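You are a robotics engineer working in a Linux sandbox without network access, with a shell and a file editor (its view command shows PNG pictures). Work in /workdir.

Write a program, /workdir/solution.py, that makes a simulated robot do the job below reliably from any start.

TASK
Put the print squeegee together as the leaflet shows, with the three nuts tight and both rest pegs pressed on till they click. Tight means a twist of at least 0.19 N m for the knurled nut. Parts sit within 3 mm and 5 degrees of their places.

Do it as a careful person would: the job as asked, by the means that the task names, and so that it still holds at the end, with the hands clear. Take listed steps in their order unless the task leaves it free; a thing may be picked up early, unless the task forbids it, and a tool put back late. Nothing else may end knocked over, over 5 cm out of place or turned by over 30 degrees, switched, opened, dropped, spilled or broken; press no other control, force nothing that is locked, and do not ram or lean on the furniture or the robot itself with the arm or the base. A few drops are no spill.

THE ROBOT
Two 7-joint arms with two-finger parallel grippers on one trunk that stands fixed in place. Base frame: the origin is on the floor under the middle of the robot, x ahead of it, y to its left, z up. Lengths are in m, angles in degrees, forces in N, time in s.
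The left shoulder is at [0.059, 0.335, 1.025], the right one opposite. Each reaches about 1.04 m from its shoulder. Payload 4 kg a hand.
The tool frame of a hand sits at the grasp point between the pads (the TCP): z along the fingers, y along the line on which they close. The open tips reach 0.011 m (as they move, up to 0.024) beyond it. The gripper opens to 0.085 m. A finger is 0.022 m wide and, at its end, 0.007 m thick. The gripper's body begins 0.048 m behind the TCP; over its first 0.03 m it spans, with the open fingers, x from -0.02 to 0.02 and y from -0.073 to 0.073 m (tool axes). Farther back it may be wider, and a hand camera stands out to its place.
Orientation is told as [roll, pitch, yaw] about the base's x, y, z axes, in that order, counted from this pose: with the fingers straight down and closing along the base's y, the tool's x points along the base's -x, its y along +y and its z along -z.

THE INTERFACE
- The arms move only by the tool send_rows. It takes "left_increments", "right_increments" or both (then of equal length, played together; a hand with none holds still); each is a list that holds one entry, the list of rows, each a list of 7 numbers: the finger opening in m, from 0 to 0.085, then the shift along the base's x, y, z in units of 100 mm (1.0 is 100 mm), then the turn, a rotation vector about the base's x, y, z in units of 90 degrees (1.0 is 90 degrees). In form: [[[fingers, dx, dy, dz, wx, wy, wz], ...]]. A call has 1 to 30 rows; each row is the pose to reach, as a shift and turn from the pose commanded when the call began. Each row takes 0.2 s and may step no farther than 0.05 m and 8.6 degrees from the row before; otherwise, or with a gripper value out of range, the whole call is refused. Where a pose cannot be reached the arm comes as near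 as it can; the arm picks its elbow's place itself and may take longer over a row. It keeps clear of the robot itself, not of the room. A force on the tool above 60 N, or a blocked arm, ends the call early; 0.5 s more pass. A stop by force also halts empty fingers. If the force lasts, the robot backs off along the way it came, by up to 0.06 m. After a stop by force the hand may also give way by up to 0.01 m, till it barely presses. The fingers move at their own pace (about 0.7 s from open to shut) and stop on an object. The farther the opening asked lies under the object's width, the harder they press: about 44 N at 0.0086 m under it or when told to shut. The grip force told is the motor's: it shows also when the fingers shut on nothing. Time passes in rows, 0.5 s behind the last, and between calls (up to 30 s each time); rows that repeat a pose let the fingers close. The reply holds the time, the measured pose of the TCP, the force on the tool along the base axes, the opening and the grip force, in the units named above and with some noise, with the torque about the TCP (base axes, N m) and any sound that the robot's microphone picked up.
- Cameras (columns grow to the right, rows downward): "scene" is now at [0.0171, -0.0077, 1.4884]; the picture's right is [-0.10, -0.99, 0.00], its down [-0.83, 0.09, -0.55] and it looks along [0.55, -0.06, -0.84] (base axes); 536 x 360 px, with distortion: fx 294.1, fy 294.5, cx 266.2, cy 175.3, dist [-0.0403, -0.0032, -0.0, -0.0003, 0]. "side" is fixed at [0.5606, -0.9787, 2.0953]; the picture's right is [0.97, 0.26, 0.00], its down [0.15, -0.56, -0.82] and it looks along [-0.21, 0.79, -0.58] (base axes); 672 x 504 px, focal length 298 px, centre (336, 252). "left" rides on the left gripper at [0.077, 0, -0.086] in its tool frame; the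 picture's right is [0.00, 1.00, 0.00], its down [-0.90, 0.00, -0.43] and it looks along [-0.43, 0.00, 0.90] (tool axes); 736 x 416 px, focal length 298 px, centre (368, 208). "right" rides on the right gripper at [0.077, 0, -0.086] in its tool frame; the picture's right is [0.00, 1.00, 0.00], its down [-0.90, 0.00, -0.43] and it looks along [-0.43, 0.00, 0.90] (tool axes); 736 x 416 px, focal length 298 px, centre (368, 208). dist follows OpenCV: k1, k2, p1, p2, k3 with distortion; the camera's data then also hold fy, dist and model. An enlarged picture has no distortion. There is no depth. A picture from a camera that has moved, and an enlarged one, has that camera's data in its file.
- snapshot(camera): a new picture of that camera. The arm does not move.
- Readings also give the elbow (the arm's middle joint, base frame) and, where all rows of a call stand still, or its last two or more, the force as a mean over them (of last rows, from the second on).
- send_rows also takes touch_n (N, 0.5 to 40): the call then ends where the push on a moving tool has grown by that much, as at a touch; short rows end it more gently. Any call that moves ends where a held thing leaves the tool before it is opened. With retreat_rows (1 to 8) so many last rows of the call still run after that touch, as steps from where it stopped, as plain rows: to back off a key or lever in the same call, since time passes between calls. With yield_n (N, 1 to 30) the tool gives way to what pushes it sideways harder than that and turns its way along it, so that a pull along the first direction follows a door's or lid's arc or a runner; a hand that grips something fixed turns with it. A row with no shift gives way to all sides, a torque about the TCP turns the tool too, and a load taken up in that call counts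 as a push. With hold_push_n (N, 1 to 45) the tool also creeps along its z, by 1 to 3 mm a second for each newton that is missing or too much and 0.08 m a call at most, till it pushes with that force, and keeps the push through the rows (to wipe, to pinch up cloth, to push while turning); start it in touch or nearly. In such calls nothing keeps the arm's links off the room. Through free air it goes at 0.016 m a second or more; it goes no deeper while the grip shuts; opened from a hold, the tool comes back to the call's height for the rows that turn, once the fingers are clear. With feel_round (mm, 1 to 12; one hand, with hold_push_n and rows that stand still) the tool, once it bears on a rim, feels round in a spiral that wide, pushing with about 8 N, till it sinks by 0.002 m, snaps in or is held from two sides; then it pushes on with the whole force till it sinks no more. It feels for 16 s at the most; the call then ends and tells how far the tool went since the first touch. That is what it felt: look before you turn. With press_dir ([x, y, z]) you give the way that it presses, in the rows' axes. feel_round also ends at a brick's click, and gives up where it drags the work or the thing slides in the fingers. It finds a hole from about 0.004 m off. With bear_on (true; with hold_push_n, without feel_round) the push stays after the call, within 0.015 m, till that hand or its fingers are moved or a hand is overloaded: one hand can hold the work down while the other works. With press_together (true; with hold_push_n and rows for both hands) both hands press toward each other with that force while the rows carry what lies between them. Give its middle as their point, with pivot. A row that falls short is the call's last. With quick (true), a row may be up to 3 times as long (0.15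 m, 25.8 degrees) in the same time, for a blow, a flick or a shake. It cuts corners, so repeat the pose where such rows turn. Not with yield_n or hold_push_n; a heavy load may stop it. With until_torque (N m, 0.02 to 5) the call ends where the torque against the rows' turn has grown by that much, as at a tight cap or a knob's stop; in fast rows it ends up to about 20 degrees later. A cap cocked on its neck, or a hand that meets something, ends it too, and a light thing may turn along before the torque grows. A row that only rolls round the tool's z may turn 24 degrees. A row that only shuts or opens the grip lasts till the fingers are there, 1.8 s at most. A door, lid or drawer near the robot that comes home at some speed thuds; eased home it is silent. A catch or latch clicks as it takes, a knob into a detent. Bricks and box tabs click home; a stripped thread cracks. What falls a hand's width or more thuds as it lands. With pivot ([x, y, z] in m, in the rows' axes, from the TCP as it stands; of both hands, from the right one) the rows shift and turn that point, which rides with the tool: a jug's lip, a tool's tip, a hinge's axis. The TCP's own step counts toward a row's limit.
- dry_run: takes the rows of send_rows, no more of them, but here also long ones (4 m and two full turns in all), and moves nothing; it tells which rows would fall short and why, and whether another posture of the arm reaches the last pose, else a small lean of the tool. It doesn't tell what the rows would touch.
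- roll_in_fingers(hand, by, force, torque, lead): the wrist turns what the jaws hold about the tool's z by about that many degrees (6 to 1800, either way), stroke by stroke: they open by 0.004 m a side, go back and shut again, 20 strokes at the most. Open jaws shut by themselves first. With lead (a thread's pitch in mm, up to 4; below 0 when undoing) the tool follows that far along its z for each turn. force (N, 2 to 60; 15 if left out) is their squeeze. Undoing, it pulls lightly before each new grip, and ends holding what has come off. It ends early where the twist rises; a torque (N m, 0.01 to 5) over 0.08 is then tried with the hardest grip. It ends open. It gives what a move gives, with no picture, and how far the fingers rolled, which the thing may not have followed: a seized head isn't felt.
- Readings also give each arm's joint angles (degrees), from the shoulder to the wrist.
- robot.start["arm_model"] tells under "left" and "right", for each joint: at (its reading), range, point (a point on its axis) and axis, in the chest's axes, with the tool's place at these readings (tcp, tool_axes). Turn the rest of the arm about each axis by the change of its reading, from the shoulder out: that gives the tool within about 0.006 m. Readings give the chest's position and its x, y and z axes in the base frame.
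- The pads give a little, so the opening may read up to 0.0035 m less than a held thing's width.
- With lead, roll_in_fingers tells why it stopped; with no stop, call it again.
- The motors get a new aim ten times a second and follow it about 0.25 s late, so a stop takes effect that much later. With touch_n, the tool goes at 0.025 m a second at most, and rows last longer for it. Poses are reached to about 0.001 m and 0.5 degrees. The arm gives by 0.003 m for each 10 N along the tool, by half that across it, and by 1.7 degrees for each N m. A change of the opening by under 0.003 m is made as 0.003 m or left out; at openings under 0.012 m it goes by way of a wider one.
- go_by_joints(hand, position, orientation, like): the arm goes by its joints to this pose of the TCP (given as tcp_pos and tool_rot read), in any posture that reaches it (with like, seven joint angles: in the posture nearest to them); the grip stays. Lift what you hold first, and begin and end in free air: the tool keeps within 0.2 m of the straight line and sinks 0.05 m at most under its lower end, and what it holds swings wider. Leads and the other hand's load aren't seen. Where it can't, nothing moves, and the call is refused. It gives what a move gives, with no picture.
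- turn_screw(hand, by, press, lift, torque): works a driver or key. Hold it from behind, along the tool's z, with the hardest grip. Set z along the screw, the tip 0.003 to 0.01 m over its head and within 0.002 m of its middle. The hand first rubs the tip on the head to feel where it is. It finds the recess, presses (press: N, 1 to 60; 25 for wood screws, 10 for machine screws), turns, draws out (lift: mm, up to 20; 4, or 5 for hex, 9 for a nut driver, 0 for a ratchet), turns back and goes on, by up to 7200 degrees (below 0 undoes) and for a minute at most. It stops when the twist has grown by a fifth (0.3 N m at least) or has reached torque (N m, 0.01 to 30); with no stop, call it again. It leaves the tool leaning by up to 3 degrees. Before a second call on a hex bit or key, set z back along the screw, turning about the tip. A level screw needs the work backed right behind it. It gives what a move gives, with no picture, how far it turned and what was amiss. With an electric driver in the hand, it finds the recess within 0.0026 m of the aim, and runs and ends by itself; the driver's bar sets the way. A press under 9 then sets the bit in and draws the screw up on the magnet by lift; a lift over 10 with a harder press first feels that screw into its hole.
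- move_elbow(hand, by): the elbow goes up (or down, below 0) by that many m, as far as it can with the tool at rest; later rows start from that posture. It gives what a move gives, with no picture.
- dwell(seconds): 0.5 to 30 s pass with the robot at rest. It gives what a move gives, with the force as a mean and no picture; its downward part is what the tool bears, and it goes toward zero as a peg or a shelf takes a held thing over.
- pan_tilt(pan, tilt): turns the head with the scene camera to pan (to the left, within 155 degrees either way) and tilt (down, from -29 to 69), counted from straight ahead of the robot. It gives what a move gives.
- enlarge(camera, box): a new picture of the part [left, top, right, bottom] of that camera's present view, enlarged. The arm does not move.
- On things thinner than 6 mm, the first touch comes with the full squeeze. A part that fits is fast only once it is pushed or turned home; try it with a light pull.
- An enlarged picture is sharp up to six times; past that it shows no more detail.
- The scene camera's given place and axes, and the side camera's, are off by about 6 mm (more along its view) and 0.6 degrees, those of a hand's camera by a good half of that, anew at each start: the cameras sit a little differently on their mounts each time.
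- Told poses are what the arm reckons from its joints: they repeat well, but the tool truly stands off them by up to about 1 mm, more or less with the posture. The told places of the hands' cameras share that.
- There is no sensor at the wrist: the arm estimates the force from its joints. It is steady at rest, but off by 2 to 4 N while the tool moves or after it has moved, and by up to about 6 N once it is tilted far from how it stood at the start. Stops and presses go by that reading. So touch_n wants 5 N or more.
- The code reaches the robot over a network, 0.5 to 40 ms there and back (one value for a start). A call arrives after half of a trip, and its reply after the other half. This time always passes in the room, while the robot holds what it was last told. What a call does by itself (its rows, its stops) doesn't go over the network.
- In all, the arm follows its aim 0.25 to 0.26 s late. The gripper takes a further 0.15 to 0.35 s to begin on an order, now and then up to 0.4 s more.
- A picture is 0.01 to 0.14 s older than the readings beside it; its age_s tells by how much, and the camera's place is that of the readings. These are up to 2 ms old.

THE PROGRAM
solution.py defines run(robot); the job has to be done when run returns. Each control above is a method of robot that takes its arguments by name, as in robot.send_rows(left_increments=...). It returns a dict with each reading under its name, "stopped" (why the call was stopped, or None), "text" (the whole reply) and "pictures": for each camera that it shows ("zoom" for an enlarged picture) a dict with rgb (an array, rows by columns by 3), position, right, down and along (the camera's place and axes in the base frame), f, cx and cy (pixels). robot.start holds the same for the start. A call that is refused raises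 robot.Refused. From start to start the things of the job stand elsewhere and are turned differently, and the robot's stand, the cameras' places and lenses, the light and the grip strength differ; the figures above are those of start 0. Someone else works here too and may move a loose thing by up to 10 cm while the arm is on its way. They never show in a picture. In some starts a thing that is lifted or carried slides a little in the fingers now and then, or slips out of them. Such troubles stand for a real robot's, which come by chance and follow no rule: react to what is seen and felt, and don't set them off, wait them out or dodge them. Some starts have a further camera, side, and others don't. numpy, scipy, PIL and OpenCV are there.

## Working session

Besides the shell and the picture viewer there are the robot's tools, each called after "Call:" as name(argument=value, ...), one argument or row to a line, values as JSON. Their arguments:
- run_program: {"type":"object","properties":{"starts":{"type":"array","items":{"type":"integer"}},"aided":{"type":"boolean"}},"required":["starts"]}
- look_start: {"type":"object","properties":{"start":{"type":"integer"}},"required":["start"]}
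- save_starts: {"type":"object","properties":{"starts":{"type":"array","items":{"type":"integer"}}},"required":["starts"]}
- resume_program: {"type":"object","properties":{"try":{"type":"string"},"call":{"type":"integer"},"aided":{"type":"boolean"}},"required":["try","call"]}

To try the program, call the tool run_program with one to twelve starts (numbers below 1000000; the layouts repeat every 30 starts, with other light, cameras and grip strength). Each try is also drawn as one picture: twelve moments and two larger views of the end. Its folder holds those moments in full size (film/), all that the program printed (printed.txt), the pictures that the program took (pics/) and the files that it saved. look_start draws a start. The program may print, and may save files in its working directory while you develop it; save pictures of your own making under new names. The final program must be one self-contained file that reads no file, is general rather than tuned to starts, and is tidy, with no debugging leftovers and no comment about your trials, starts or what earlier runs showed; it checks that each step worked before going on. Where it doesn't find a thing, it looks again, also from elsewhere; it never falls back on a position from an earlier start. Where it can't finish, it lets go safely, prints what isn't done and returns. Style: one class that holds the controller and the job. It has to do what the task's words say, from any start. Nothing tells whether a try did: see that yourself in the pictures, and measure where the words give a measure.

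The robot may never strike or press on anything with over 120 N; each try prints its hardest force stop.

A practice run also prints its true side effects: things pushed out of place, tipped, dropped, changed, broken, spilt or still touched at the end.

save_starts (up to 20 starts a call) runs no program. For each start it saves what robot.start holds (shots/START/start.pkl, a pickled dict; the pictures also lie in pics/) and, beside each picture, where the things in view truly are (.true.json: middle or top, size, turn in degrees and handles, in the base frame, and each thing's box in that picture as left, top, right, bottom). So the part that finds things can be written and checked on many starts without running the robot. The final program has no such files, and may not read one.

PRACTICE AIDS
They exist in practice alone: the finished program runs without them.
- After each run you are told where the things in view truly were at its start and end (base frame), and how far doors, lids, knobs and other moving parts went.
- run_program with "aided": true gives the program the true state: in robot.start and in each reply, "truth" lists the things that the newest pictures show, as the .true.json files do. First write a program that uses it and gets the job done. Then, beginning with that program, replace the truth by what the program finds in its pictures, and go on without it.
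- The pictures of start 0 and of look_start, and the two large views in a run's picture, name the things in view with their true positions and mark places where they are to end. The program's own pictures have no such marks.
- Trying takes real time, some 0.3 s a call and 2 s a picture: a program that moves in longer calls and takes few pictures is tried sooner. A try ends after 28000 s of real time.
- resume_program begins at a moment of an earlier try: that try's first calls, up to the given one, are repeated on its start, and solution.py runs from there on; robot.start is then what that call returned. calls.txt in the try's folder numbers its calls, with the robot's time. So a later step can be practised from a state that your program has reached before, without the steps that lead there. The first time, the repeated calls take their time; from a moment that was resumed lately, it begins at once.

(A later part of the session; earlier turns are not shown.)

```bash
cd /workdir && cat src/5_handle.py src/8_job.py
```

```text
    # ---------------------------------------------------------------- taking and putting

    def width_of(self, name, hold=FINGERS_DOWN):
        """How wide a part is between the jaws, if it lies in the tool frame at this pose."""
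        kind = kind_of(name)
        if kind == "handle":
            return TUBE_Y[1] - (PLATES["bar"].y[0] if "bar" in self.fitted else TUBE_Y[0])
        if kind in PLATES:
            return PLATES[kind].thick if abs(hold[1, 2]) > 0.7 else np.ptp(PLATES[kind].y)
        return SHAPES[kind][-1][1] if abs(hold[1, 2]) > 0.7 else 2 * SHAPES[kind][1][0]

    def grip(self, name, point, yaw, tilt, depth):
        """Pose of a hand whose pads bear on a part round this point, with their lowest edge that far below it."""
        sin, cos = np.sin(np.radians(abs(tilt))), np.cos(np.radians(tilt))
        across = min(FINGER_WIDTH, depth / max(sin, 1e-6))
        behind = (2 * depth - across * sin) / (2 * cos)
        middle = (np.sign(tilt) * (across - FINGER_WIDTH) / 2, 0, self.tip_reach(self.width_of(name)) - behind)
        return stance(point, yaw, tilt) @ frame(np.negative(middle))

    def tips(self, opening):
        return corners((-FINGER_WIDTH / 2, FINGER_WIDTH / 2), (-opening / 2, opening / 2), [self.tip_reach(opening)])

    def room_at(self, pose, opening, without=()):
        """How clear of other things the hand is at this pose and just above it."""
        body, obstacles = self.hand_points(opening), self.obstacles(without)
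        return min(self.clearance(place(raised(pose, height), body), obstacles) for height in (0, 30, 60))

    def height_of(self, pose, opening):
        """How far above the table the hand's lowest point is."""
        return place(pose, self.hand_points(opening))[:, 2].min() - self.table

    def look_past(self, hand, points):
        """A picture of these points in which the part in the hand is marked as hiding them."""
        view = self.look(hand, points)
        if self.held[hand]:
            self.hide(view, self.pose(hand) @ self.held[hand].pose, [self.extent(self.held[hand].name, 1)])
        return view

    def measure(self, view, name, span):
        """Measures the handle or a plate in a close view. Tells whether it was found within the span."""
        pose, outline, freedom = self.parts[name], self.outline_of(name), FREEDOM[name]
        if name == "handle":
            view = self.covered(view, set(PLATES) - {held.name for held in self.held.values() if held}, 1)
        guesses = [pose, self.search(view, outline, pose, span, 4)]
        if name in self.handled & set(PLATES):
            freedom = FREEDOM["dropped"]
            guesses += [self.search(view, outline, raised(pose, height) @ nudge((0, 0, 0, roll, 0, 0)), span, 2, 1.5)
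                        for height, roll in itertools.product((-8, 0, 8), (-15, 0, 15))]
        found, match = max((self.fit([view], outline, guess, freedom) for guess in guesses), key=lambda fit: fit[1])
        self.note("inspect", name, match, view, found, pose)
        if match > 0.6:
            self.parts[name] = found
        return match > 0.6

    def inspect(self, hand, name, near, span=12, focus=None):
        """Measures the handle or a plate from close above the pose at which the hand is to work. Returns the view."""
        pose = self.parts[name]
        marks = self.outline_of(name)(place(inverse(pose) @ raised(near, 60) @ self.mount[hand], (0, 0, 0)))[:, :3]
        if focus is not None:
            marks = np.vstack([marks, np.repeat(focus, len(marks) // 4, axis=0)])
        self.travel(hand, self.viewpoint(hand, near, place(pose, marks), (45, 70, 100)))
        view = self.look_past(hand, place(pose, self.extent(name, span + 4)))
        self.require(self.measure(view, name, span), f"the {name} is not where it was seen")
        return view

    def look_again(self, hand, name):
        """Measures a standing nut or peg from right above it. Returns how far it is from where it was thought."""
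        pose, outline = self.parts[name], self.outline_of(name)
        view = self.look(hand, place(pose, self.extent(name, 10)))
        found, match = self.fit([view], outline, self.search(view, outline, pose, 5, 0), (4, 4, 0, 0, 0, 0))
        self.note("inspect", name, match, view, found, pose)
        self.require(match > 0.55, f"the {name} is not where it was seen")
        self.parts[name] = found
        return found[:3, 3] - pose[:3, 3]

    def pick(self, hand, name, tool, spare):
        """Takes a part with the hand at this pose and lifts it a little."""
        width, is_round = self.width_of(name, inverse(tool) @ self.parts[name]), kind_of(name) in SHAPES
        self.jaws[hand] = width + spare
        self.travel(hand, raised(tool, 20))
        self.settle(hand, raised(tool, 20))
        if is_round and lean(tool @ FINGERS_DOWN) < 1 and lean(self.parts[name]) < 1:
            tool = frame(self.look_again(hand, name)) @ tool
            self.settle(hand, raised(tool, 20))
        if self.lower_to(hand, tool[2, 3], pace=3) > (4.5 if is_round else 2):
            self.give_up_on(hand, tool, f"the fingers met something over the {name}")
        if abs(self.set_jaws(hand, 0) - width + 1) > 3.5:
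            self.set_jaws(hand, max(self.opening(hand), width) + 8)
            raise RuntimeError(f"the fingers missed the {name}")
        self.note("gripped", name, self.opening(hand), self.now[hand + "_finger_force"])
        self.held[hand] = SimpleNamespace(name=name, width=width, askew=False,
                                          pose=inverse(self.pose(hand)) @ self.parts[name])
        self.handled.add(name)
        self.lift(hand, 25)
        self.check_hold(hand)

    def grips_still(self, hand):
        """Whether the hand has a part in it, be it one that has turned in the fingers."""
        if self.held[hand] and self.set_jaws(hand, 0) < 3:
            self.held[hand] = None
        return self.held[hand] is not None

    def holds_true(self, hand):
        held = self.held[hand]
        return not held.askew and abs(self.opening(hand) - held.width + 1) <= 3.5

    def check_hold(self, hand):
        if self.held[hand]:
            self.require(self.holds_true(hand), f"the {self.held[hand].name} has slipped in the fingers")

    def measure_hold(self, hand):
        """Measures how the held part lies in the fingers."""
        self.check_hold(hand)
        held = self.held[hand]
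        pose, outline = self.pose(hand) @ held.pose, self.outline_of(held.name)
        view = self.look(hand, place(pose, self.extent(held.name, 10)))
        freedom, to_jaws = (5, 2, 3, 0.5, 3, 1), np.eye(4)
        if held.name not in PLATES:
            freedom, to_jaws = (4, 2, 3, 0.5, 5, 0), frame(yaw=heading(inverse(held.pose)))
        fits = []
        for x, z in itertools.product((0, 5, -5), (0, 5)):
            slid = self.pose(hand) @ frame((x, 0, z)) @ held.pose @ to_jaws
            fits.append(self.fit([view], outline, slid, freedom, (4, 3, 2, 1, 0.7, 0.7)))
            if fits[-1][1] > 0.9:
                break
        found, match = max(fits, key=lambda fit: fit[1])
        self.note("hold", held.name, match, view, found, pose @ to_jaws)
        held.askew = match < 0.6
        self.check_hold(hand)
        held.pose = inverse(self.pose(hand)) @ found @ inverse(to_jaws)

    def set_down(self, hand, target, beyond=9):
        """Sets the held part down at this pose or up to that far below it, and lets go once it bears on something."""
        tool = target @ inverse(self.held[hand].pose)
        self.travel(hand, raised(tool, 20))
        self.settle(hand, raised(tool, 12))
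        self.lower_to(hand, tool[2, 3] - beyond, 6, 1.5)
        self.note("set down", self.pose(hand)[2, 3] - tool[2, 3])
        self.check_hold(hand)
        self.release(hand)

    def put_back(self, hand):
        """Sets the held part down where it came from; if it has turned in the fingers, it may hang far below them."""
        held, sag = self.held[hand], 0
        if not self.holds_true(hand):
            sag, held.width, held.askew = held.width, self.opening(hand) + 1, False
            held.pose = inverse(self.pose(hand)) @ raised(self.pose(hand), -sag) @ held.pose
            self.lift(hand, sag)
        self.set_down(hand, self.parts[held.name], 9 + sag)

    def touch_down(self, hand, tool):
        """Sets the shut fingertips on what they meet at this pose. Returns how far above the pose that is."""
        self.jaws[hand] = 0
        self.travel(hand, raised(tool, 20))
        self.settle(hand, raised(tool, 20))
        return self.lower_to(hand, tool[2, 3] - 9, 6) - 9

    def press_on(self, hand, point, yaw, forces):
        """Presses on a point with the shut fingertips. Returns how far above the point they came to rest."""
        tool = stance(point + (0, 0, self.tip_reach(0)), yaw)
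        self.touch_down(hand, tool)
        for force in forces:
            reply = self.send(hand, [((0, 0, 0), (0, 0, 0))] * 8, hold_push_n=force, yield_n=2)
            self.note("pressed", self.pose(hand)[2, 3] - tool[2, 3], self.now[hand + "_ft_force"], reply.get("heard"))
        gap = self.pose(hand)[2, 3] - tool[2, 3]
        self.lift(hand, 35)
        return gap

    def drag(self, name, spots, way):
        """Bears on a part with the shut fingertips, at the first of these spots if it can, and draws it that way."""
        options = []
        for hand, spot, yaw in itertools.product(HANDS, spots, range(0, 360, 90)):
            tool = stance(spot + (0, 0, self.tip_reach(0)), bearing(way) + yaw)
            room = min(self.room_at(frame(share * way) @ tool, 0, (name,)) for share in (0, 0.5, 1))
            options.append((self.effort(hand, tool) + norm(spot - spots[0]) / 3 - 10 * min(room, 5), hand, tool))
        cost, hand, tool = min(options, key=lambda option: option[0])
        self.require(cost < np.inf, f"no hand reaches the {name}")
        self.note("DRAG", name, hand, way, lean(self.parts[name]), self.parts[name][:3, 3])
        self.use(hand)
        self.touch_down(hand, tool)
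        self.send(hand, [(way * i / 10, (0, 0, 0)) for i in range(1, 11)], hold_push_n=8)
        self.lift(hand, 40)

    def release(self, hand, spare=8):
        held = self.held[hand]
        self.parts[held.name] = self.pose(hand) @ held.pose
        self.set_jaws(hand, held.width + spare)
        self.held[hand] = None
        self.lift(hand, 30)

    # ---------------------------------------------------------------- the rubber and the bar

    def plan_plate(self, name):
        """The hand, its pose on the plate, its spare opening and the plate's pose on the handle; or None."""
        plate, width, options = PLATES[name], self.width_of(name), []
        for hand, yaw, tilt, offset, depth, turn in itertools.product(
                HANDS, (0, 180), range(-24, 33, 8), range(-65, 66, 10), (plate.thick - 1.2, 4.2),
                (0, 180) if name == "bar" else (0,)):
            grip = frame((0, np.mean(plate.y), 0), yaw) @ self.grip(name, (-offset, 0, 0), 0, tilt, depth)
            seat = frame((0, 0, TUBE_TOP + depth + 1), turn)
            poses = (self.parts[name] @ grip, self.parts["handle"] @ seat @ grip)
            strain = max(self.strain(hand, raised(pose, height)) for pose in poses for height in (0, 60))
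            swing = abs(self.arm_shape(hand, poses[0])[2] - self.arm_shape(hand, poses[1])[2])
            cost = 3 * max(strain + 8, 0) + abs(tilt) - tilt / 3 + abs(offset - 15) / 2 + swing / 15 - 20 * depth
            if strain < 8:
                options.append((cost, hand, grip, seat, poses))
        options.sort(key=lambda option: option[0])
        for spare, (_, hand, grip, seat, poses) in itertools.product((PLATE_SPARE, TIGHT_SPARE), options):
            if self.height_of(poses[0], width) > 0 and self.room_at(poses[0], width + spare, (name,)) > 1.5:
                if self.room_at(poses[1], width + 8, (name, "handle")) > 3:
                    return hand, grip, spare, seat
        return None

    def look_over(self, name):
        """Measures a plate that has been let go, and with it the handle if the plate lies on it."""
        pose = self.parts[name]
        middle = place(pose, (0, np.mean(PLATES[name].y), 0))
        options = []
        for hand, turn, tilt in itertools.product(HANDS, range(0, 360, 90), (0, 15, -15, 30)):
            near = stance(middle, bearing(pose[:3, 0]) + turn, tilt)
            way = norm(self.pose(hand)[:3, 3] - middle) / 50
            options.append((self.effort(hand, near) + abs(tilt) + 15 * (turn % 180 == 0) + way, hand, near))
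        _, hand, near = min(options, key=lambda option: option[0])
        self.use(hand)
        self.jaws[hand] = WIDE_OPEN
        view = self.inspect(hand, name, raised(near, 40), 16)
        if norm((self.parts[name] - self.parts["handle"])[:2, 3]) < 15:
            self.measure(view, "handle", 6)

    def tip_onto_rest(self, name):
        """Takes a steeply leaning plate by its faces, which stands it on edge, and tips it over onto its rest.

        Tells whether there was a way to do so.
        """
        pose, plate, rest = self.parts[name], PLATES[name], self.parts.get("rest of " + name)
        roll, width = bearing((pose[2, 2], pose[2, 1])), self.width_of(name)
        spare = max(2 * width * abs(np.cos(np.radians(roll))), 15) + 8
        if rest is None or abs(roll) < 40 or plate.thick + spare > WIDE_OPEN:
            return False
        side, foot = np.sign(roll), np.array([0, plate.y[int(roll < 0)], -plate.thick])

        def on_edge(base, angle):
            return base @ nudge((0, 0, 0, side * angle, 0, 0)) @ frame(-foot)

        base = pose @ frame(foot) @ nudge((0, 0, 0, -roll, 0, 0))
        upright, options = on_edge(base @ frame((0, side * plate.thick / 2, 0)), 90), []
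        depth = width * (1 - np.sin(np.radians(abs(roll)))) + 9
        for hand, x, yaw, tilt, turn in itertools.product(
                HANDS, (-22, 22), (0, 180), (0, -12, 12, 24), (0, 180) if name == "bar" else (0,)):
            target = on_edge(rest @ frame(yaw=turn) @ frame((0, foot[1], REST_TOP)), 60)
            tool = base @ self.grip(name, (x, 0, width), yaw, tilt, depth)
            last = target @ inverse(upright) @ tool
            cost = self.effort(hand, tool) + self.effort(hand, last) + abs(tilt)
            if cost < np.inf and self.room_at(last, plate.thick + 8, (name,)) > 2:
                if min(self.room_at(tool, plate.thick + gap, (name,)) for gap in (0, spare)) > 1:
                    options.append((cost, hand, tool, target))
        if not options:
            return False
        _, hand, tool, target = min(options, key=lambda option: option[0])
        self.note("PINCH", name, hand, roll, p6(tool @ FINGERS_DOWN))
        self.rescues += 1
        self.use(hand)
        self.parts[name] = upright
        self.pick(hand, name, tool, spare)
        self.set_down(hand, target)
        return True

    def drag_plate(self, name):
        """Draws a plate that the fingers can't get round off what it leans on, or away from what it lies against."""
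        pose, plate, obstacles = self.parts[name], PLATES[name], self.obstacles((name,))
        leans = lean(pose) > 8
        ahead = frame(yaw=bearing(pose[:3, 0]))[:3, 1] * (LONG_DRAG if leans else SHORT_DRAG)
        body = place(pose, self.skin(self.plate_box(name), 8))
        ways = sorted((ahead, -ahead),
                      key=lambda way: -way @ pose[:3, 2] * 5 * leans - self.clearance(body + way, obstacles))
        edges = place(pose, [(0, y, 0) for y in plate.y])
        spot = edges[edges[:, 2].argmax()] if leans else edges.mean(0)
        self.drags += 1
        self.drag(name, [spot + x * pose[:3, 0] for x in (0, -22, 22, -45, 45)], ways[self.drags % 3 == 0])

    def drag_handle_from(self, name):
        """Draws the handle away from a plate that lies flat close beside it. Tells whether the plate lies so."""
        handle, body = self.parts["handle"], place(self.parts[name], self.skin(self.plate_box(name), 12))
        gap = self.clearance(body, self.as_obstacles(handle, self.handle_boxes()))
        if gap > FINGER_ROOM - 4 or body[:, 2].max() > self.table + PLATES[name].thick + 5:
            return False
        side = np.sign(TUBE_Y[0] - place(inverse(handle), body.mean(0))[1])
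        spots = place(handle, [(x, np.mean(TUBE_Y), TUBE_TOP) for x in (0, -15, 15)])
        self.rescues += 1
        self.drag("handle", spots, side * handle[:3, 1] * max(FINGER_ROOM - gap, 10))
        return True

    def free_plate(self, name):
        """Makes room for the fingers round a plate; drags it if there is no better means, or if that has failed."""
        self.unreached.clear()
        if self.rescues > self.drags or not (self.drag_handle_from(name) or self.tip_onto_rest(name)):
            self.drag_plate(name)

    def lay_plate(self, name, hand, grip, spare, seat):
        """Takes the plate, lowers it till the studs are well into its holes, and lets it slide down them."""
        self.note("plan", name, hand, p6(grip @ FINGERS_DOWN), spare)
        self.use(hand)
        self.jaws[hand] = WIDE_OPEN
        self.inspect(hand, name, self.parts[name] @ grip)
        self.pick(hand, name, self.parts[name] @ grip, spare)
        self.measure_hold(hand)

        def lowest():
            """The hand's pose with the holes over the studs and the fingertips just clear of the tube's top."""
            tool = self.parts["handle"] @ seat @ inverse(self.held[hand].pose)
            tips = place(tool, self.tips(self.width_of(name)))
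            return raised(tool, self.parts["handle"][2, 3] + TUBE_TOP + 1 - tips[:, 2].min())

        for _ in range(4):
            self.inspect(hand, "handle", lowest())
            self.travel(hand, raised(lowest(), 14))
            self.measure_hold(hand)
            tool = lowest()
            self.settle(hand, raised(tool, 12))
            self.note("aim", difference(self.pose(hand), raised(tool, 12)))
            self.lower_to(hand, tool[2, 3], pace=1.5)
            self.check_hold(hand)
            underside = (self.pose(hand) @ self.held[hand].pose)[2, 3] - PLATES[name].thick
            self.note("in by", self.parts["handle"][2, 3] + STUD_TOP - underside)
            if underside < self.parts["handle"][2, 3] + STUD_TOP - 2.8:
                self.release(hand)
                self.parts[name] = self.parts["handle"] @ frame((0, 0, PLATES[name].seat), heading(seat))
                return
            self.lift(hand, 20)
        raise RuntimeError(f"the {name} does not go over the studs")

    def heights_on_studs(self, name):
        """How far above its seat the plate is at the two outer studs; None if it isn't on them."""
        pose = inverse(self.parts["handle"]) @ self.parts[name]
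        holes = place(pose, [(x, 0, 0) for x in STUDS[::2]])[::1 if pose[0, 0] > 0 else -1]
        gaps = holes - [(x, 0, PLATES[name].seat) for x in STUDS[::2]]
        on_them = np.abs(gaps[:, :2]).max() < 4 and holes[:, 2].max() < STUD_TOP + PLATES[name].thick - 2
        return gaps[:, 2] if on_them and (name == "bar" or pose[0, 0] > 0) else None

    def press_plate(self, name, x):
        """Presses the plate down beside the stud at x."""
        point = place(self.parts["handle"], (x / 2, -4, PLATES[name].seat))
        yaws = heading(self.parts["handle"]) + np.arange(0, 360, 90)
        hand, yaw = min(itertools.product(HANDS, yaws), key=lambda way: self.strain(way[0], stance(point, way[1])))
        self.use(hand)
        self.press_on(hand, point, yaw, [15])

    def fit_plate(self, name):
        if name in self.handled:
            self.look_over(name)
        if name not in self.handled or self.heights_on_studs(name) is None:
            plan = None if name in self.handled and len(self.unreached) > 1 else self.plan_plate(name)
            if plan is None:
                self.free_plate(name)
                raise RuntimeError(f"the fingers had no room round the {name}")
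            self.lay_plate(name, *plan)
            self.look_over(name)
        for _ in range(3):
            heights = self.heights_on_studs(name)
            self.note("seat", heights)
            self.require(heights is not None, f"the {name} is not on the studs")
            if heights.max() < 2.5:
                self.fitted.add(name)
                del self.parts[name]
                return
            self.press_plate(name, STUDS[::2][heights.argmax()])
            self.look_over(name)
        raise RuntimeError(f"the {name} sticks on the studs")

    # ---------------------------------------------------------------- the job

    def reach_needed(self, handle):
        """How far from the nearer shoulder the farthest stud or pin of a handle at this pose is."""
        posts = place(handle, [(x, y, 0) for kind in POSTS for x, y in POSTS[kind]])[:, :2]
        return np.min([norm(posts - self.shoulder[hand][:2], axis=1) for hand in HANDS], axis=0).max()

    def has_headroom(self, handle):
        """Whether a hand can turn over each stud of a handle at this pose without meeting the leaflet."""
        if "leaflet" not in self.parts:
            return True
        sweep = np.vstack([self.ring((x, 0, z), 102, 24)[:, :3] for x in STUDS for z in (125, 220)])
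        leaflet = self.as_obstacles(self.parts["leaflet"], self.part_boxes("leaflet"))
        return self.clearance(place(handle, sweep), leaflet) > 5

    def places_for_handle(self, reach):
        """Poses for the handle, free but for nuts and pegs, that need no more than this reach; the nearest first."""
        handle, body = self.parts["handle"], self.skin(FOOTPRINT, 10)
        obstacles = self.obstacles(["handle"] + self.loose(*SHAPES))
        moves = corners(np.arange(-240, 121, 10), np.arange(-200, 201, 10), (0, -10, 10, -20, 20))
        for x, y, yaw in moves[np.argsort(norm(moves * (1, 1, 2), axis=1))]:
            pose = frame((x, y, 0)) @ handle @ frame(yaw=yaw)
            if self.reach_needed(pose) < reach and self.on_map(self.bare, place(pose, body)).min() > 5:
                if self.clearance(place(pose, body), obstacles) > 8 and self.has_headroom(pose):
                    yield pose

    def plan_handle(self):
        """A better place for the handle, and the hand and the grip that take it there."""
        width, depth = self.width_of("handle"), 6 if self.fitted else 13
        for reach in (EASY_REACH - 9, EASY_REACH - 2):
            places = list(itertools.islice(self.places_for_handle(reach), 40))
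            for target in sorted(places, key=lambda pose: len(self.in_the_way(pose))):
                options, gone = [], ["handle"] + self.in_the_way(target)
                for hand, x, yaw, tilt in itertools.product(HANDS, (-22, 22), (0, 180), (0, -12, 12, 24)):
                    grip = self.grip("handle", (x, TUBE_Y[1] - width / 2, TUBE_TOP), yaw, tilt, depth)
                    tools = (self.parts["handle"] @ grip, target @ grip)
                    cost = sum(self.effort(hand, tool) for tool in tools) + abs(tilt)
                    if cost < np.inf and min(self.room_at(tool, width + 12, gone) for tool in tools) > 2:
                        options.append((cost, target, hand, grip))
                if options:
                    return min(options, key=lambda option: option[0])[1:]
        raise RuntimeError("there is no better place for the handle")

    def gap_to_handle(self, name):
        footprint = self.as_obstacles(self.parts["handle"], [FOOTPRINT])
        return self.clearance(place(self.parts[name], self.skin(self.plate_box(name), 12)), footprint)

    def move_handle(self):
        target, hand, grip = self.plan_handle()
        self.note("draw handle", hand, p6(self.parts["handle"]), p6(target))
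        self.parts["place for handle"] = target
        for name in self.in_the_way(target):
            self.shift(name)
        self.use(hand)
        self.jaws[hand] = WIDE_OPEN
        self.inspect(hand, "handle", self.parts["handle"] @ grip)
        self.pick(hand, "handle", self.parts["handle"] @ grip, 12)
        self.set_down(hand, target)
        self.inspect(hand, "handle", target @ grip)
        del self.parts["place for handle"]

    def come_off(self, hand):
        """Lifts a hand that is down at the work, but first opens it if it has shut on a stud or the like."""
        height = self.height_of(self.pose(hand), self.opening(hand))
        if self.jaws[hand] == 0 and self.set_jaws(hand, 0) > 3:
            if not self.held[hand] or (height < PIN_TOP and self.opening(hand) < 7.5):
                self.held[hand] = None
                self.set_jaws(hand, self.opening(hand) + 8)
        if height < 75:
            self.lift(hand, 30)
            self.unwind(hand)

    def let_go(self):
        """Lifts both hands off the work, and puts back whatever they hold."""
        for hand in HANDS if self.table is not None else ():
            self.come_off(hand)
        for hand in HANDS:
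            for _ in range(2):
                if self.grips_still(hand):
                    self.attempt(partial(self.put_back, hand))
            if self.grips_still(hand):
                self.lower_to(hand, self.table, 6, 4)
                self.release(hand)
        for hand in sorted(HANDS, key=lambda hand: self.pose(hand)[2, 2], reverse=True):
            self.park(hand)
            self.parts.pop("turning hand", None)

    @staticmethod
    def attempt(action):
        """Tells whether the action went through; prints what kept it from that."""
        try:
            action()
        except Exception as trouble:
            print("Setback:", trouble)
            NOTE("SETBACK", type(trouble).__name__.replace("RuntimeError", "") + str(trouble), [f.name for f in traceback.extract_tb(trouble.__traceback__)][1:-1])
            return False
        return True

    def start_afresh(self):
        self.let_go()
        self.survey()

    def work_at(self, step):
        """Does one step of the leaflet; after a setback, looks round afresh and tries again."""
        self.note("STEP", step if step in PLATES else list(step))
        for _ in range(12):
            if self.upset and not self.attempt(self.start_afresh):
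                continue
            self.upset = not self.attempt(partial(self.fit_part, step))
            if not self.upset:
                self.done.add(step)
                self.unreached.clear()
                return

    def fit_part(self, step):
        if all(self.gap_to_handle(name) > 12 for name in self.handled.intersection(self.loose(*PLATES))):
            if self.reach_needed(self.parts["handle"]) > EASY_REACH or not self.has_headroom(self.parts["handle"]):
                self.move_handle()
        for name in self.in_the_way(self.parts["handle"]) if step == "rubber" else ():
            self.shift(name)
        if step in PLATES:
            self.fit_plate(step)
        else:
            {"nut": self.fit_nut, "peg": self.fit_peg}[step[0]](step[1])

    def run(self):
        stages = [[name] for name in PLATES] + [[(kind, x) for x, _ in POSTS[kind]] for kind in POSTS]
        if any(self.attempt(self.prepare) for _ in range(4)):
            for stage in stages:
                for step in stage:
                    self.work_at(step)
                if not self.done.issuperset(stage):
                    break
        for _ in range(3):
            if self.attempt(self.let_go):
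                break
        missing = [step if step in PLATES else f"{step[0]} at {step[1]:+.0f} mm"
                   for stage in stages for step in stage if step not in self.done]
        print("Not done: " + ", ".join(missing) if missing else "The squeegee is put together.")


def run(robot):
    SqueegeeJob(robot).run()
```

```bash
cd /workdir && ls runs/060_start124 && cat runs/060_start124/printed.txt && sed -n 205,245p runs/060_start124/calls.txt | cut -c1-260
```

```text
calls.txt
film
film.png
pics
printed.txt
solution.py
Setback: the left arm does not reach its aim
Setback: the left arm does not reach its aim
The squeegee is put together.
205 360.2 s send_rows
206 365.8 s send_rows
207 368.9 s send_rows
208 370.4 s send_rows
209 372.0 s send_rows
210 437.2 s roll_in_fingers
211 507.9 s roll_in_fingers
212 511.2 s send_rows
213 512.9 s send_rows
214 514.0 s send_rows
215 515.3 s send_rows
216 516.2 s send_rows
217 517.5 s send_rows
218 524.5 s send_rows
219 525.8 s send_rows
220 528.4 s send_rows
221 529.3 s send_rows
222 530.2 s send_rows
223 531.2 s send_rows
224 532.5 s send_rows
225 538.5 s send_rows
226 539.9 s send_rows
227 541.8 s send_rows
228 543.1 s send_rows
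229 544.7 s send_rows
230 546.4 s send_rows
231 547.7 s send_rows
232 549.1 s send_rows
233 555.3 s send_rows
234 559.4 s send_rows
235 575.0 s go_by_joints
236 576.7 s send_rows
237 577.7 s dwell
238 577.8 s enlarge
239 579.2 s dwell
240 579.2 s enlarge
241 584.8 s send_rows
242 585.8 s send_rows
243 588.5 s send_rows
244 589.6 s dwell
245 589.6 s enlarge
```

```bash
cd /workdir && cat dev/mk.sh && cat dev/full.py && cat dev/tail.py | head -120 && dev/mk.sh dev/full.py
```

```text
#!/bin/bash
# mk.sh [experiment files]: builds solution.py
cd /workdir; if [ $# -gt 0 ]; then cat src/[0-9]*.py dev/tail.py "$@" > solution.py; else cat src/[0-9]*.py > solution.py; fi; python3 -m py_compile solution.py


# ---------------- development only
import pickle, time, traceback
np.set_printoptions(precision=2, suppress=True, linewidth=200)
OUT=open('out.txt','w')
def P(*a): print(*a,file=OUT); OUT.flush()
def p6(T): return np.r_[T[:3,3],Rotation.from_matrix(T[:3,:3]).as_euler('xyz',degrees=True)]
def seed(job, truth):
    k={'nut':0,'peg':0}; job.table=740.0
    for t in truth:
        g=frame(np.array(t['centre'])*1000,t['yaw']); n=t['name']
        if n=='squeegee handle': job.parts['handle']=g@frame((0,-21,-17))
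        if n=='squeegee rubber': job.parts['rubber']=g@frame((0,11,4.5)); job.parts['rest of rubber']=g@frame((0,11,-16.5))
        if n=='clamp bar': job.parts['bar']=g@frame((0,0,3.5)); job.parts['rest of bar']=g@frame((0,0,-15.5))
        if n=='knurled nut': job.parts['nut %d'%k['nut']]=g@frame((0,0,-7)); k['nut']+=1
        if n=='rest peg': job.parts['peg %d'%k['peg']]=g@frame(tilt=90)@frame((0,0,-12)); k['peg']+=1
        if n=='leaflet': job.parts['leaflet']=g@frame((0,-96.5,-133))@nudge([0,0,0,-20,0,0])
    job.bare=np.full((218,233),70.,np.float32); job.clutter=np.zeros((218,233),np.uint8); xs,ys=np.meshgrid(np.arange(180,1050,4),np.arange(-480,450,4),indexing='ij'); job.bare=np.clip((xs-320-abs(ys))*0.707,0,70)
def aided_start(robot):
    job=SqueegeeJob(robot)
    for h in HANDS: job.park(h)
    job.ask('pan_tilt',pan=-3,tilt=50); seed(job, job.ask('snapshot',camera='scene')['truth'])
    return job
def save(job,name='state.pkl'):
    pickle.dump({k:v for k,v in job.__dict__.items() if k not in('robot',) and not callable(v)},open(name,'wb'))
SHOTS=[]
def _note(self,*a):
    o=[]
    if a[0]=='STEP': save(self,'step%d.pkl'%len(self.done))
    if a[0] in('inspect','hold'):
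        tag,name,match,view,found,pose=a
        im=view.rgb.copy(); im[view.hidden>0]=im[view.hidden>0]*0.75+(30,0,30); im=np.clip(im,0,255).astype(np.uint8)
        s=self.outline_of(name)(place(inverse(found),view.camera[:3,3]))
        for p in self.project(view,place(found,s[:,:3])): cv2.circle(im,tuple(int(v) for v in np.clip(p,-9999,9999)*16),14,(255,0,255),-1,cv2.LINE_AA,4)
        f='v%02d_%s_%s.jpg'%(len(SHOTS),tag,name.replace(' ','')); SHOTS.append(f); cv2.imwrite(f,im[...,::-1],[1,92])
        pickle.dump((name,dict(view.__dict__,rgb=view.rgb.astype(np.float16)),found,pose,list(self.fitted)),open(f[:-3]+'pkl','wb'))
        P('%6.1f'%self.now['t'],f,'match %.2f'%match,'change',p6(inverse(pose)@found),'at',p6(found)); return
    P('%6.1f'%self.now['t'],*[np.round(np.hstack(x),2) if isinstance(x,tuple) else round(x,2) if isinstance(x,float) else x for x in a])
SqueegeeJob.note=_note
def resumed(robot,path,start):
    st=pickle.load(open(path,'rb')); job=SqueegeeJob.__new__(SqueegeeJob); job.upset=False; job.__dict__.update(st); job.robot=robot; job.now.update(robot.start); return job
def R(r,h='right'):
    return 't %.1f stopped=%s pos %s F %s T %s w %.1f | %s'%(r['t'],r['stopped'],np.array(r[h+'_tcp_pos'])*1000,r[h+'_ft_force'],r[h+'_torque'],1000*r[h+'_gripper_width'],' / '.join(l for l in r['text'].split('\n') if not l.startswith(('left','right','t:','chest','head','stopped'))))

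EXTRA=()
def TR(job,h): return '' if 'truth' not in job.now else [(t['name'][:10],t['centre'],t['yaw']) for t in job.ask('snapshot',camera=h).get('truth',[]) if t['name'] in('knurled nut','squeegee handle','rest peg') and t['centre'][2]>0.755]
def carry_on(robot,path,n=9):
    job=resumed(robot,path,0); job.__dict__.setdefault('unreached',[]); job.let_go(); job.survey()
    for step in [s for s in [*PLATES, *((kind, x) for kind in POSTS for x, _ in POSTS[kind])] if s not in job.done][:n]:
        job.work_at(step)
        if step not in job.done: break
    job.let_go(); print(job.done)
import warnings; warnings.filterwarnings('ignore',message='Gimbal')
JL=open('joints.txt','w'); _ask=SqueegeeJob.ask
def ask(self,control,**a):
    r=_ask(self,control,**a)
    for h in HANDS:
        if h+'_increments' in a or a.get('hand')==h:
            T=self.pose(h); print('%.1f'%r['t'],h[0],*np.round(r[h+'_joint angles']).astype(int),'|',*p6(T@FINGERS_DOWN).round().astype(int),'|',*np.round(self.arm_shape(h,T)).astype(int),'|',*np.round(1000*np.array(r[h+'_elbow'])-self.arm_joints(h,T)[1]).astype(int),'|',len(a.get(h+'_increments',[[]])[0]),(r.get('stopped') or '')[:40],'SHORT' if 'short' in r['text'] else '',file=JL); JL.flush()
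    return r
SqueegeeJob.ask=ask
_init=SqueegeeJob.__init__
def __init(self,robot):
    global JOB
    JOB=self; _init(self,robot)
SqueegeeJob.__init__=__init
def NOTE(*a): JOB.note(*a)
_res=resumed
def resumed(robot,path,start):
    global JOB
    JOB=_res(robot,path,start); return JOB
```

Call:
run_program(
  starts=[124],
)

```text
start 124: the program ran to its end; ended at 1346 s after 545 calls; force stops 1, the hardest at 60 N; side effects: none; picture: runs/066_start124/film.png
truly, at the start (base frame, m): squeegee handle middle [0.667, 0.006, 0.757], turned 134.0 degrees; squeegee rubber middle [0.613, -0.069, 0.756], turned -40.0 degrees; clamp bar middle [0.77, 0.093, 0.755], turned -48.0 degrees; knurled nut middle [0.617, -0.186, 0.747], turned -50.0 degrees; knurled nut middle [0.758, -0.17, 0.747], turned 14.0 degrees; knurled nut middle [0.505, -0.063, 0.747], turned 12.0 degrees; rest peg middle [0.557, 0.23, 0.749], turned -173.0 degrees; rest peg middle [0.722, 0.05, 0.749], turned -156.0 degrees; batten rest middle [0.613, -0.069, 0.746], turned -40.0 degrees; batten rest middle [0.77, 0.093, 0.746], turned -48.0 degrees; leaflet middle [0.906, 0.171, 0.873], turned -45.0 degrees; motor plug middle [0.795, -0.317, 0.746], turned 45.0 degrees
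truly, at the end (base frame, m): squeegee handle middle [0.587, 0.071, 0.757], turned 132.0 degrees; squeegee rubber middle [0.611, 0.093, 0.752], turned 132.0 degrees; clamp bar middle [0.603, 0.086, 0.76], turned -48.0 degrees; knurled nut middle [0.603, 0.085, 0.771], turned -113.0 degrees; knurled nut middle [0.542, 0.152, 0.771], turned 6.0 degrees; knurled nut middle [0.664, 0.019, 0.771], turned -1.0 degrees; rest peg middle [0.544, 0.093, 0.776], turned 58.0 degrees; rest peg middle [0.605, 0.027, 0.776], turned 74.0 degrees
Setback: the left arm does not reach its aim
The squeegee is put together.
```

```bash
cd /workdir/runs/066_start124 && grep -n -B22 -A8 "SHORT\|SETBACK" out.txt | cut -c1-250 | tail -60; grep -n "force\|SHORT" joints.txt | head
```

```text
126- 838.8    touch 9.0 12.3 [-0.3, -0.5, 1.9] []
127- 840.3    touch 9.0 0.0 [-1.0, -0.1, 1.8] []
128- 840.3 set down 0.0
129- 851.4    fits 3.02 0.0
130- 851.4 v41_inspect_nut2.jpg match 0.98 change [ -1.22   0.27   0.1   -0.23  -0.19 -54.76] at [514.56  11.57 739.5    0.    -0.     0.  ]
131- 854.3 v42_inspect_nut2.jpg match 0.95 change [ 0.26  0.06 -0.   -0.    0.    0.  ] at [514.82  11.63 739.5   -0.    -0.     0.  ]
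132- 857.9 gripped nut 2 24.8 29.6
133- 863.9 v43_inspect_handle.jpg match 0.92 change [ 1.2   0.44 -1.84 -0.   -0.02 -0.01] at [611.76  79.75 738.3    0.1   -0.12 132.34]
134- 865.4 v44_inspect_handle.jpg match 1.00 change [ 0.    0.06  0.   -0.   -0.    0.  ] at [611.71  79.71 738.3    0.1   -0.12 132.34]
135- 868.1 v45_hold_nut2.jpg match 0.94 change [ 0.07  0.1  -0.06  0.03  0.42  0.  ] at [ 550.98  146.08  778.83    0.03    0.42 -150.  ]
136- 869.1 aim [-0.2   0.14  0.36  0.01 -0.22  0.  ] hold [ 0.08 -0.16 27.67] [536.9   68.67  93.09] [29.7, 45.0, 15.8, 88.8, -15.0, 48.5, -38.4]
137- 871.7    touch 8.03 4.8 [-1.3, 1.1, 0.0] []
138- 873.7    touch 8.03 0.0 [-1.4, 1.1, 0.2] []
139- 873.7 on stud 0.03 [-1.4, 1.1, 0.2]
140- 896.0 roll 360 {} t 896.0 stopped=None pos [551.  145.4 797.6] F [0.1, -0.8, 1.2] T [0.11, 0.3, -0.08] w 37.5 | fingers rolled: 360.0 / strokes: 3 [1.7, 50.2, -33.3, 87.3, 32.2, 52.7, 104.2]
141- 904.5 v46_inspect_handle.jpg match 0.93 change [ 0.85  0.27  0.15 -0.    0.    0.03] at [610.94  80.16 738.46   0.1   -0.12 132.36]
142- 905.9 v47_inspect_nut.jpg match 0.99 change [ 0.06 -0.03  5.46 -0.    0.   -0.  ] at [550.36 146.71 768.1    0.1   -0.12 132.36]
143- 918.6    touch 9.41 19.3 [-1.8, -0.8, 0.8] []
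144- 920.1    touch 9.41 0.0 [-1.5, -0.8, 1.8] []
145- 920.1 hold at 0.41 269.06 [594.68  47.23 -65.31]
146- 986.5 roll 1080 {'torque': 0.24} t 986.5 stopped=None pos [550.8 145.7 799.9] F [-2.0, 0.8, 1.0] T [-0.09, -0.1, -0.15] w 37.3 | fingers rolled: 970.0 / strokes: 6 [-7.7, 56.4, -52.0, 88.5, 49.4, 59.1, 162.3]
147-1001.8 roll 1080 {'torque': 0.24} t 1001.8 stopped=the grip shut on nothing pos [551.5 143.6 802.9] F [-1.5, 1.3, 1.3] T [-0.15, -0.06, -0.16] w 0.0 | fingers rolled: 0.0 / strokes: 0 [15.8, 44.3, -7.8, 89.3, 7.3, 45.8, 13.6]
148:1007.9 SHORT [ 550.4   146.64  791.17    0.      0.   -150.  ] [533.18  67.57  93.96] [26.8, 44.6, 11.1, 88.6, -10.6, 47.8, -41.7] [ 552.7  146.6  802.4    0.1    0.  -150. ]
149:1007.9 SETBACK the left arm does not reach its aim ['fit_part', 'fit_nut', 'tighten', '<genexpr>', 'wring', 'settle']
150-1022.5 leaflet 0.71445686
151-1031.5 v48_inspect_handle.jpg match 0.92 change [ 0. -0.  0. -0.  0.  0.] at [613.22  79.91 739.33   0.    -0.01 132.36]
152-1031.5    [0.92, 0.92, 0.91, 0.5, 0.5, 0.41]
153-1031.5    guess nut [492. 419.] 169 24 11 0.66 1.0 3.8
154-1031.5    guess nut [551. 307.] 256 27 16 0.58 0.35 1.73
155-1031.5    guess nut [588. 432.] 964 52 27 0.68 0.97 3.0
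156-1031.5    guess peg [472.  61.] 371 28 17 0.79 0.0 0.68
157-1031.5    guess peg [560. 230.] 448 33 17 0.82 0.0 0.77
36:174.2 l -22 77 -51 83 1 56 112 | 478 77 766 0 54 60 | 552 56 -108 | 1 -6 9 | 15 stopped in row 12 (left hand): the force 
37:175.7 l -22 77 -51 83 1 56 112 | 478 77 766 0 54 60 | 553 56 -109 | 1 -5 8 | 8 stopped in row 5 (left hand): the force  
49:197.6 l 27 52 0 77 0 50 20 | 572 69 773 0 0 133 | 582 69 17 | -84 -149 92 | 15 stopped in row 12 (left hand): the force 
50:199.2 l 27 52 0 77 0 50 20 | 571 69 773 0 0 133 | 582 70 17 | -84 -148 92 | 7 stopped in row 5 (left hand): the force  
98:314.2 l 34 68 25 39 -24 77 -78 | 674 15 796 0 0 -120 | 700 84 104 | -63 -117 44 | 15 stopped in row 14 (left hand): the force 
99:316.2 l 34 68 25 39 -24 77 -78 | 674 15 796 0 0 -120 | 700 84 104 | -63 -116 44 | 9 stopped in row 8 (left hand): the force  
111:364.9 r 65 52 6 103 104 30 -27 | 501 129 787 42 -21 -55 | 472 77 -4 | -204 121 112 | 6 stopped in row 5 (right hand): the force 
150:580.6 r 30 68 -24 40 23 75 105 | 613 78 796 0 0 -30 | 696 83 96 | -27 32 43 | 9 stopped in row 8 (right hand): the force 
159:627.0 l 32 53 40 137 55 -71 158 | 503 146 787 0 -46 -48 | 298 35 -85 | -20 -406 84 | 16 stopped in row 15 (left hand): the force 
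160:628.5 l 32 53 40 137 54 -72 158 | 503 146 787 0 -46 -48 | 297 36 -84 | -19 -405 85 | 5 stopped in row 5 (left hand): the force  
```

```bash
cd /workdir/runs/066_start124 && grep -n " roll \|wring\|inspect_nut.jpg\|STEP\|hold at" out.txt | cut -c1-290; awk '$1>900 && $1<1012' joints.txt | cut -c1-150
```

```text
31: 144.8 STEP rubber
57: 245.0 STEP bar
69: 280.1 STEP ['nut', -90.0]
81: 338.5 roll 360 {} t 338.5 stopped=None pos [673.6  13.9 795.8] F [-1.3, 0.9, 0.1] T [-0.08, -0.07, -0.11] w 37.3 | fingers rolled: 360.0 / strokes: 3 [24.0, 68.0, -12.1, 37.4, 11.9, 75.7, 88.3]
83: 348.4 v28_inspect_nut.jpg match 0.98 change [-0.03  0.04  5.25 -0.   -0.    0.  ] at [673.63  15.03 767.27   0.1   -0.03 133.19]
86: 364.9 hold at 0.11 217.13 [471.71  77.15  -3.98]
87: 431.6 roll 1080 {'torque': 0.24} t 431.6 stopped=None pos [673.9  13.8 796. ] F [-0.9, -1.2, 1.4] T [0.14, 0.05, -0.12] w 37.3 | fingers rolled: 970.0 / strokes: 6 [20.1, 69.2, -26.5, 38.2, 25.6, 76.1, 153.5]
88: 496.9 roll 1080 {'torque': 0.24} t 496.9 stopped=the twist at the wrist rose to the torque asked for pos [673.5  13.6 795.9] F [0.0, -0.9, -0.7] T [0.19, 0.01, -0.1] w 37.3 | fingers rolled: 630.0 / strokes: 6 [26.5, 67.5, -3.3, 37.6, 3.7, 75.3, 16.2]
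89: 504.4 wring 0.24 stopped in row 8 ( 24.3 [0.22, -0.26, -0.18] None
90: 515.9 wring 0.4 - 24.8 [-0.05, 0.08, 0.05] None
91: 523.9 wring 0.4 stopped in row 9 ( 24.3 [-0.03, -0.22, 0.01] None
92: 530.7 wring 0.4 stopped in row 8 ( 24.3 [0.08, -0.12, -0.05] None
94: 543.0 v30_inspect_nut.jpg match 0.98 change [ 0.07 -0.05  0.83  0.    0.   -0.  ] at [673.32  14.29 762.86   0.1   -0.05 132.72]
95: 543.0 STEP ['nut', 0.0]
107: 602.9 roll 360 {} t 602.9 stopped=None pos [612.3  79.5 795.7] F [-0.7, -1.5, 0.6] T [0.2, -0.07, 0.18] w 37.5 | fingers rolled: 360.0 / strokes: 3 [38.7, 65.8, 7.7, 41.3, -7.4, 72.7, -63.6]
109: 613.0 v37_inspect_nut.jpg match 0.99 change [-0.11  0.19  4.57 -0.   -0.    0.  ] at [611.86  79.73 769.33   0.1   -0.07 132.28]
112: 628.5 hold at -2.93 279.47 [297.23  35.68 -84.17]
113: 695.7 roll 1080 {'torque': 0.24} t 695.7 stopped=None pos [612.2  79.1 796.9] F [-0.8, 1.8, -0.3] T [-0.3, -0.1, 0.01] w 37.5 | fingers rolled: 1000.0 / strokes: 6 [44.3, 66.6, 25.2, 41.8, -23.3, 74.5, -157.5]
114: 759.8 roll 1080 {'torque': 0.24} t 759.8 stopped=the twist at the wrist rose to the torque asked for pos [611.6  79.1 796.1] F [-0.5, 1.2, 2.2] T [-0.2, 0.0, 0.22] w 37.5 | fingers rolled: 579.0 / strokes: 6 [34.5, 65.4, -7.4, 42.7, 8.0, 71.0, 11.5]
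115: 768.7 wring 0.24 stopped in row 4 ( 24.0 [0.1, -0.37, 0.03] None
116: 775.4 wring 0.4 stopped in row 5 ( 24.3 [-0.18, -0.27, 0.32] None
117: 790.1 wring 0.4 - 24.8 [-0.24, -0.07, 0.22] None
118: 798.1 wring 0.4 stopped in row 6 ( 24.3 [0.02, -0.37, 0.1] None
120: 811.4 v39_inspect_nut.jpg match 0.97 change [ 0.02  0.   -0.21 -0.   -0.   -0.  ] at [612.94  79.17 763.92   0.1   -0.1  132.34]
121: 811.4 STEP ['nut', 90.0]
140: 896.0 roll 360 {} t 896.0 stopped=None pos [551.  145.4 797.6] F [0.1, -0.8, 1.2] T [0.11, 0.3, -0.08] w 37.5 | fingers rolled: 360.0 / strokes: 3 [1.7, 50.2, -33.3, 87.3, 32.2, 52.7, 104.2]
142: 905.9 v47_inspect_nut.jpg match 0.99 change [ 0.06 -0.03  5.46 -0.    0.   -0.  ] at [550.36 146.71 768.1    0.1   -0.12 132.36]
145: 920.1 hold at 0.41 269.06 [594.68  47.23 -65.31]
146: 986.5 roll 1080 {'torque': 0.24} t 986.5 stopped=None pos [550.8 145.7 799.9] F [-2.0, 0.8, 1.0] T [-0.09, -0.1, -0.15] w 37.3 | fingers rolled: 970.0 / strokes: 6 [-7.7, 56.4, -52.0, 88.5, 49.4, 59.1, 162.3]
147:1001.8 roll 1080 {'torque': 0.24} t 1001.8 stopped=the grip shut on nothing pos [551.5 143.6 802.9] F [-1.5, 1.3, 1.3] T [-0.15, -0.06, -0.16] w 0.0 | fingers rolled: 0.0 / strokes: 0 [15.8, 44.3, -7.8, 89.3, 7.3, 45.8, 13.6]
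149:1007.9 SETBACK the left arm does not reach its aim ['fit_part', 'fit_nut', 'tighten', '<genexpr>', 'wring', 'settle']
160:1040.2 v50_inspect_nut.jpg match 0.98 change [-0.01 -0.1   2.05  0.    0.   -0.  ] at [550.23 146.34 764.75   0.     0.   132.69]
163:1054.6 hold at -0.01 268.78 [595.51  47.15 -64.96]
164:1113.4 roll 1080 {'torque': 0.24} t 1113.4 stopped=the twist at the wrist rose to the torque asked for pos [550.3 146.5 796.6] F [-1.7, 0.4, 0.6] T [-0.12, -0.17, -0.04] w 37.5 | stops so far: 1, the hardest at 60 N / fingers rolled: 675.0 / strokes: 6 [10.8, 46.3, -16.6, 88.4, 16.6, 4
165:1121.0 wring 0.24 stopped in row 7 ( 24.3 [0.21, 0.17, -0.07] None
166:1128.5 wring 0.4 stopped in row 6 ( 24.3 [-0.08, -0.3, -0.07] None
167:1134.7 wring 0.4 stopped in row 6 ( 24.3 [0.01, 0.07, -0.02] None
168:1144.0 wring 0.4 stopped in row 6 ( 24.3 [0.05, 0.06, -0.14] None
170:1156.6 v52_inspect_nut.jpg match 0.98 change [ 0.02 -0.13  0.03  0.    0.   -0.  ] at [549.81 146.5  762.57   0.     0.   132.82]
171:1156.6 STEP ['peg', -45.0]
202:1245.6 STEP ['peg', 45.0]
901.9 l 22 41 4 87 -3 52 -18 | 552 146 839 0 0 -180 | 543 72 61 | -90 -180 97 | 20  
903.4 l 28 41 12 87 -9 53 -43 | 551 146 842 0 0 -150 | 544 73 92 | -100 -201 95 | 5  
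907.0 l 27 43 11 88 -10 50 -42 | 550 147 816 0 0 -150 | 538 70 92 | -94 -204 98 | 2  
907.9 l 27 43 11 89 -10 49 -42 | 550 146 817 0 0 -150 | 536 70 93 | -97 -206 98 | 2  
910.1 l 27 45 11 90 -10 46 -42 | 550 147 796 0 0 -150 | 533 68 94 | -93 -208 99 | 8  
915.0 r 21 53 6 73 -35 45 -12 | 659 -30 807 -24 0 163 | 597 49 -65 | -65 171 86 | 20  
918.6 r 20 55 5 74 -36 42 -10 | 659 -30 788 -24 0 163 | 595 47 -65 | -61 170 88 | 16 stopped in row 15 (right hand): the forc 
920.1 r 20 55 5 74 -36 42 -10 | 659 -30 788 -24 0 163 | 595 47 -65 | -61 170 88 | 6 stopped in row 5 (right hand): the force 
921.6 r 20 55 5 74 -36 42 -10 | 659 -30 788 -24 0 163 | 594 47 -65 | -61 169 88 | 5  
986.5 l -8 56 -52 88 49 59 162 | 551 146 800 0 -1 -40 | 530 67 -156 | -15 -27 36 | 0  
1001.8 l 16 44 -8 89 7 46 14 | 552 144 803 0 1 140 | 531 67 24 | -74 -154 98 | 0 the grip shut on nothing 
1004.5 l 27 44 11 89 -11 47 -41 | 552 148 802 0 0 -150 | 534 68 93 | -93 -207 99 | 11  
1005.6 l 27 44 11 89 -11 47 -41 | 552 148 802 1 0 -150 | 533 68 93 | -93 -207 98 | 3  
1006.8 l 27 45 11 88 -11 48 -42 | 553 147 802 0 0 -150 | 538 69 93 | -94 -206 98 | 3 stopped in row 3 (left hand): the force  
1007.9 l 27 45 11 89 -11 48 -42 | 553 147 802 0 0 -150 | 537 69 93 | -93 -207 97 | 3  
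1008.9 l 27 45 11 89 -11 48 -42 | 553 147 802 0 0 -150 | 537 69 93 | -93 -207 97 | 2  
1010.2 l 27 43 12 88 -10 50 -42 | 551 147 820 0 0 -150 | 539 70 92 | -96 -204 98 | 4  
1011.1 r 20 55 4 74 -36 42 -10 | 660 -30 787 -25 0 163 | 594 46 -65 | -60 169 88 | 2  
```

```bash
cd /workdir/runs && grep -l "shut on nothing" */out.txt; for d in 05[5-9]_* 06*; do [ -f $d/out.txt ] && grep -h " roll [0-9]* {'torque" $d/out.txt | sed -E "s/.*stopped=(.*) pos \[ *([-0-9.]+) +([-0-9.]+) +([-0-9.]+) *\].*rolled: ([0-9.]+) \/ strokes: ([0-9]+).*/\4(\5,\6)/" | tr '\n' ' ' && echo $d; done
```

```text
024_start3/out.txt
035_start67/out.txt
066_start124/out.txt
055_start5
056_start14
795.6(970.0,6) 795.8(604.0,6) 795.6(1030.0,6) 795.7(573.0,6) 795.6(1030.0,6) 794.9(563.0,6) 058_start114
797.1(970.0,6) 797.3(604.0,6) 798.4(1020.0,6) 797.9(563.0,6) 797.9(1010.0,6) 796.2(579.0,6) 058_start90
058_start96
795.2(970.0,6) 794.(630.0,6) 795.3(1030.0,6) 794.1(583.0,6) 795.7(1030.0,6) 794.7(563.0,6) 059_start114
795.3(970.0,6) 795.2(630.0,6) 795.8(1020.0,6) 794.7(563.0,6) 797.(1010.0,6) 796.(579.0,6) 059_start90
795.(970.0,6) 794.(604.0,6) 793.4(1030.0,6) 792.4(608.0,6) 792.5(2.0,2) 793.4(1020.0,6) 791.4(553.0,6) 059_start96
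063_start136
064_start136
065_start136
796.(970.0,6) 795.9(630.0,6) 796.9(1000.0,6) 796.1(579.0,6) 799.9(970.0,6) 802.9(0.0,0) 796.6(675.0,6) 066_start124
```

```bash
cd /workdir && grep -h " roll " runs/*/out.txt | sed -E "s/.*stopped=(.*) pos .*/\1/" | cut -c1-90 | sort | uniq -c; cat dev/sub.py; cat dev/strip.py | head -40
```

```text
    352 None
      1 it turns too hard, or the strokes slip, at about 0.20 N m
      1 it turns too hard, or the strokes slip, at about 0.27 N m
      3 the grip shut on nothing
     13 the jaws are shut, and hold nothing
    197 the twist at the wrist rose to the torque asked for
def sub(p,*pairs):
    p='/workdir/src/'+p; s=open(p).read()
    for a,b in zip(pairs[::2],pairs[1::2]):
        assert s.count(a)==1,(p,s.count(a),a)
        s=s.replace(a,b)
    open(p,'w').write(s)
def between(p,a,b,new):
    p='/workdir/src/'+p; s=open(p).read(); i=s.index(a); k=s.index(b,i+1) if b else len(s)
    open(p,'w').write(s[:i]+new+s[k:])
import re, glob, ast, sys
s=''.join(open(f).read() for f in sorted(glob.glob('/workdir/src/[0-9]*.py')))
s=''.join(l for l in s.splitlines(True) if not re.match(r'\s*(if stopped: )?(self\.note|NOTE)\(',l))
for a,b in [('        gap = self.lower_to(hand, tool[2, 3] - 9, 6, 1.5) - 9\n','        self.lower_to(hand, tool[2, 3] - 9, 6, 1.5)\n'),
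            ('            reply = self.send(hand, [((0, 0, 0), (0, 0, 0))] * 8','            self.send(hand, [((0, 0, 0), (0, 0, 0))] * 8'),
            ('                reply = self.lift(hand, -gap - 6','                self.lift(hand, -gap - 6')]:
    if a in s: s=s.replace(a,b)
s=s.rstrip()+'\n'
open('/workdir/dev/clean.py','w').write(s)
t=ast.parse(s)
for f in ast.walk(t):
    if isinstance(f,ast.FunctionDef):
        st={n.id for n in ast.walk(f) if isinstance(n,ast.Name) and isinstance(n.ctx,ast.Store)}|{a.arg for a in f.args.args}
        ld={n.id for n in ast.walk(f) if isinstance(n,ast.Name) and isinstance(n.ctx,ast.Load)}
        if st-ld-{'_'}: print('unused in',f.name,st-ld-{'_'})
        if len(re.findall(r'\b'+f.name+r'\b',s))<2 and f.name!='__init__': print('unused def',f.name)
for n in t.body:
    if isinstance(n,ast.Assign):
        for x in ast.walk(n.targets[0]):
            if isinstance(x,ast.Name) and len(re.findall(r'\b'+x.id+r'\b',s))<2: print('unused const',x.id)
for i,l in enumerate(s.splitlines(),1):
    if len(l)>120: print('long',i,len(l),l.strip()[:70])
print(len(s.splitlines()),'lines', 'note' in s, 'p6' in s)
```

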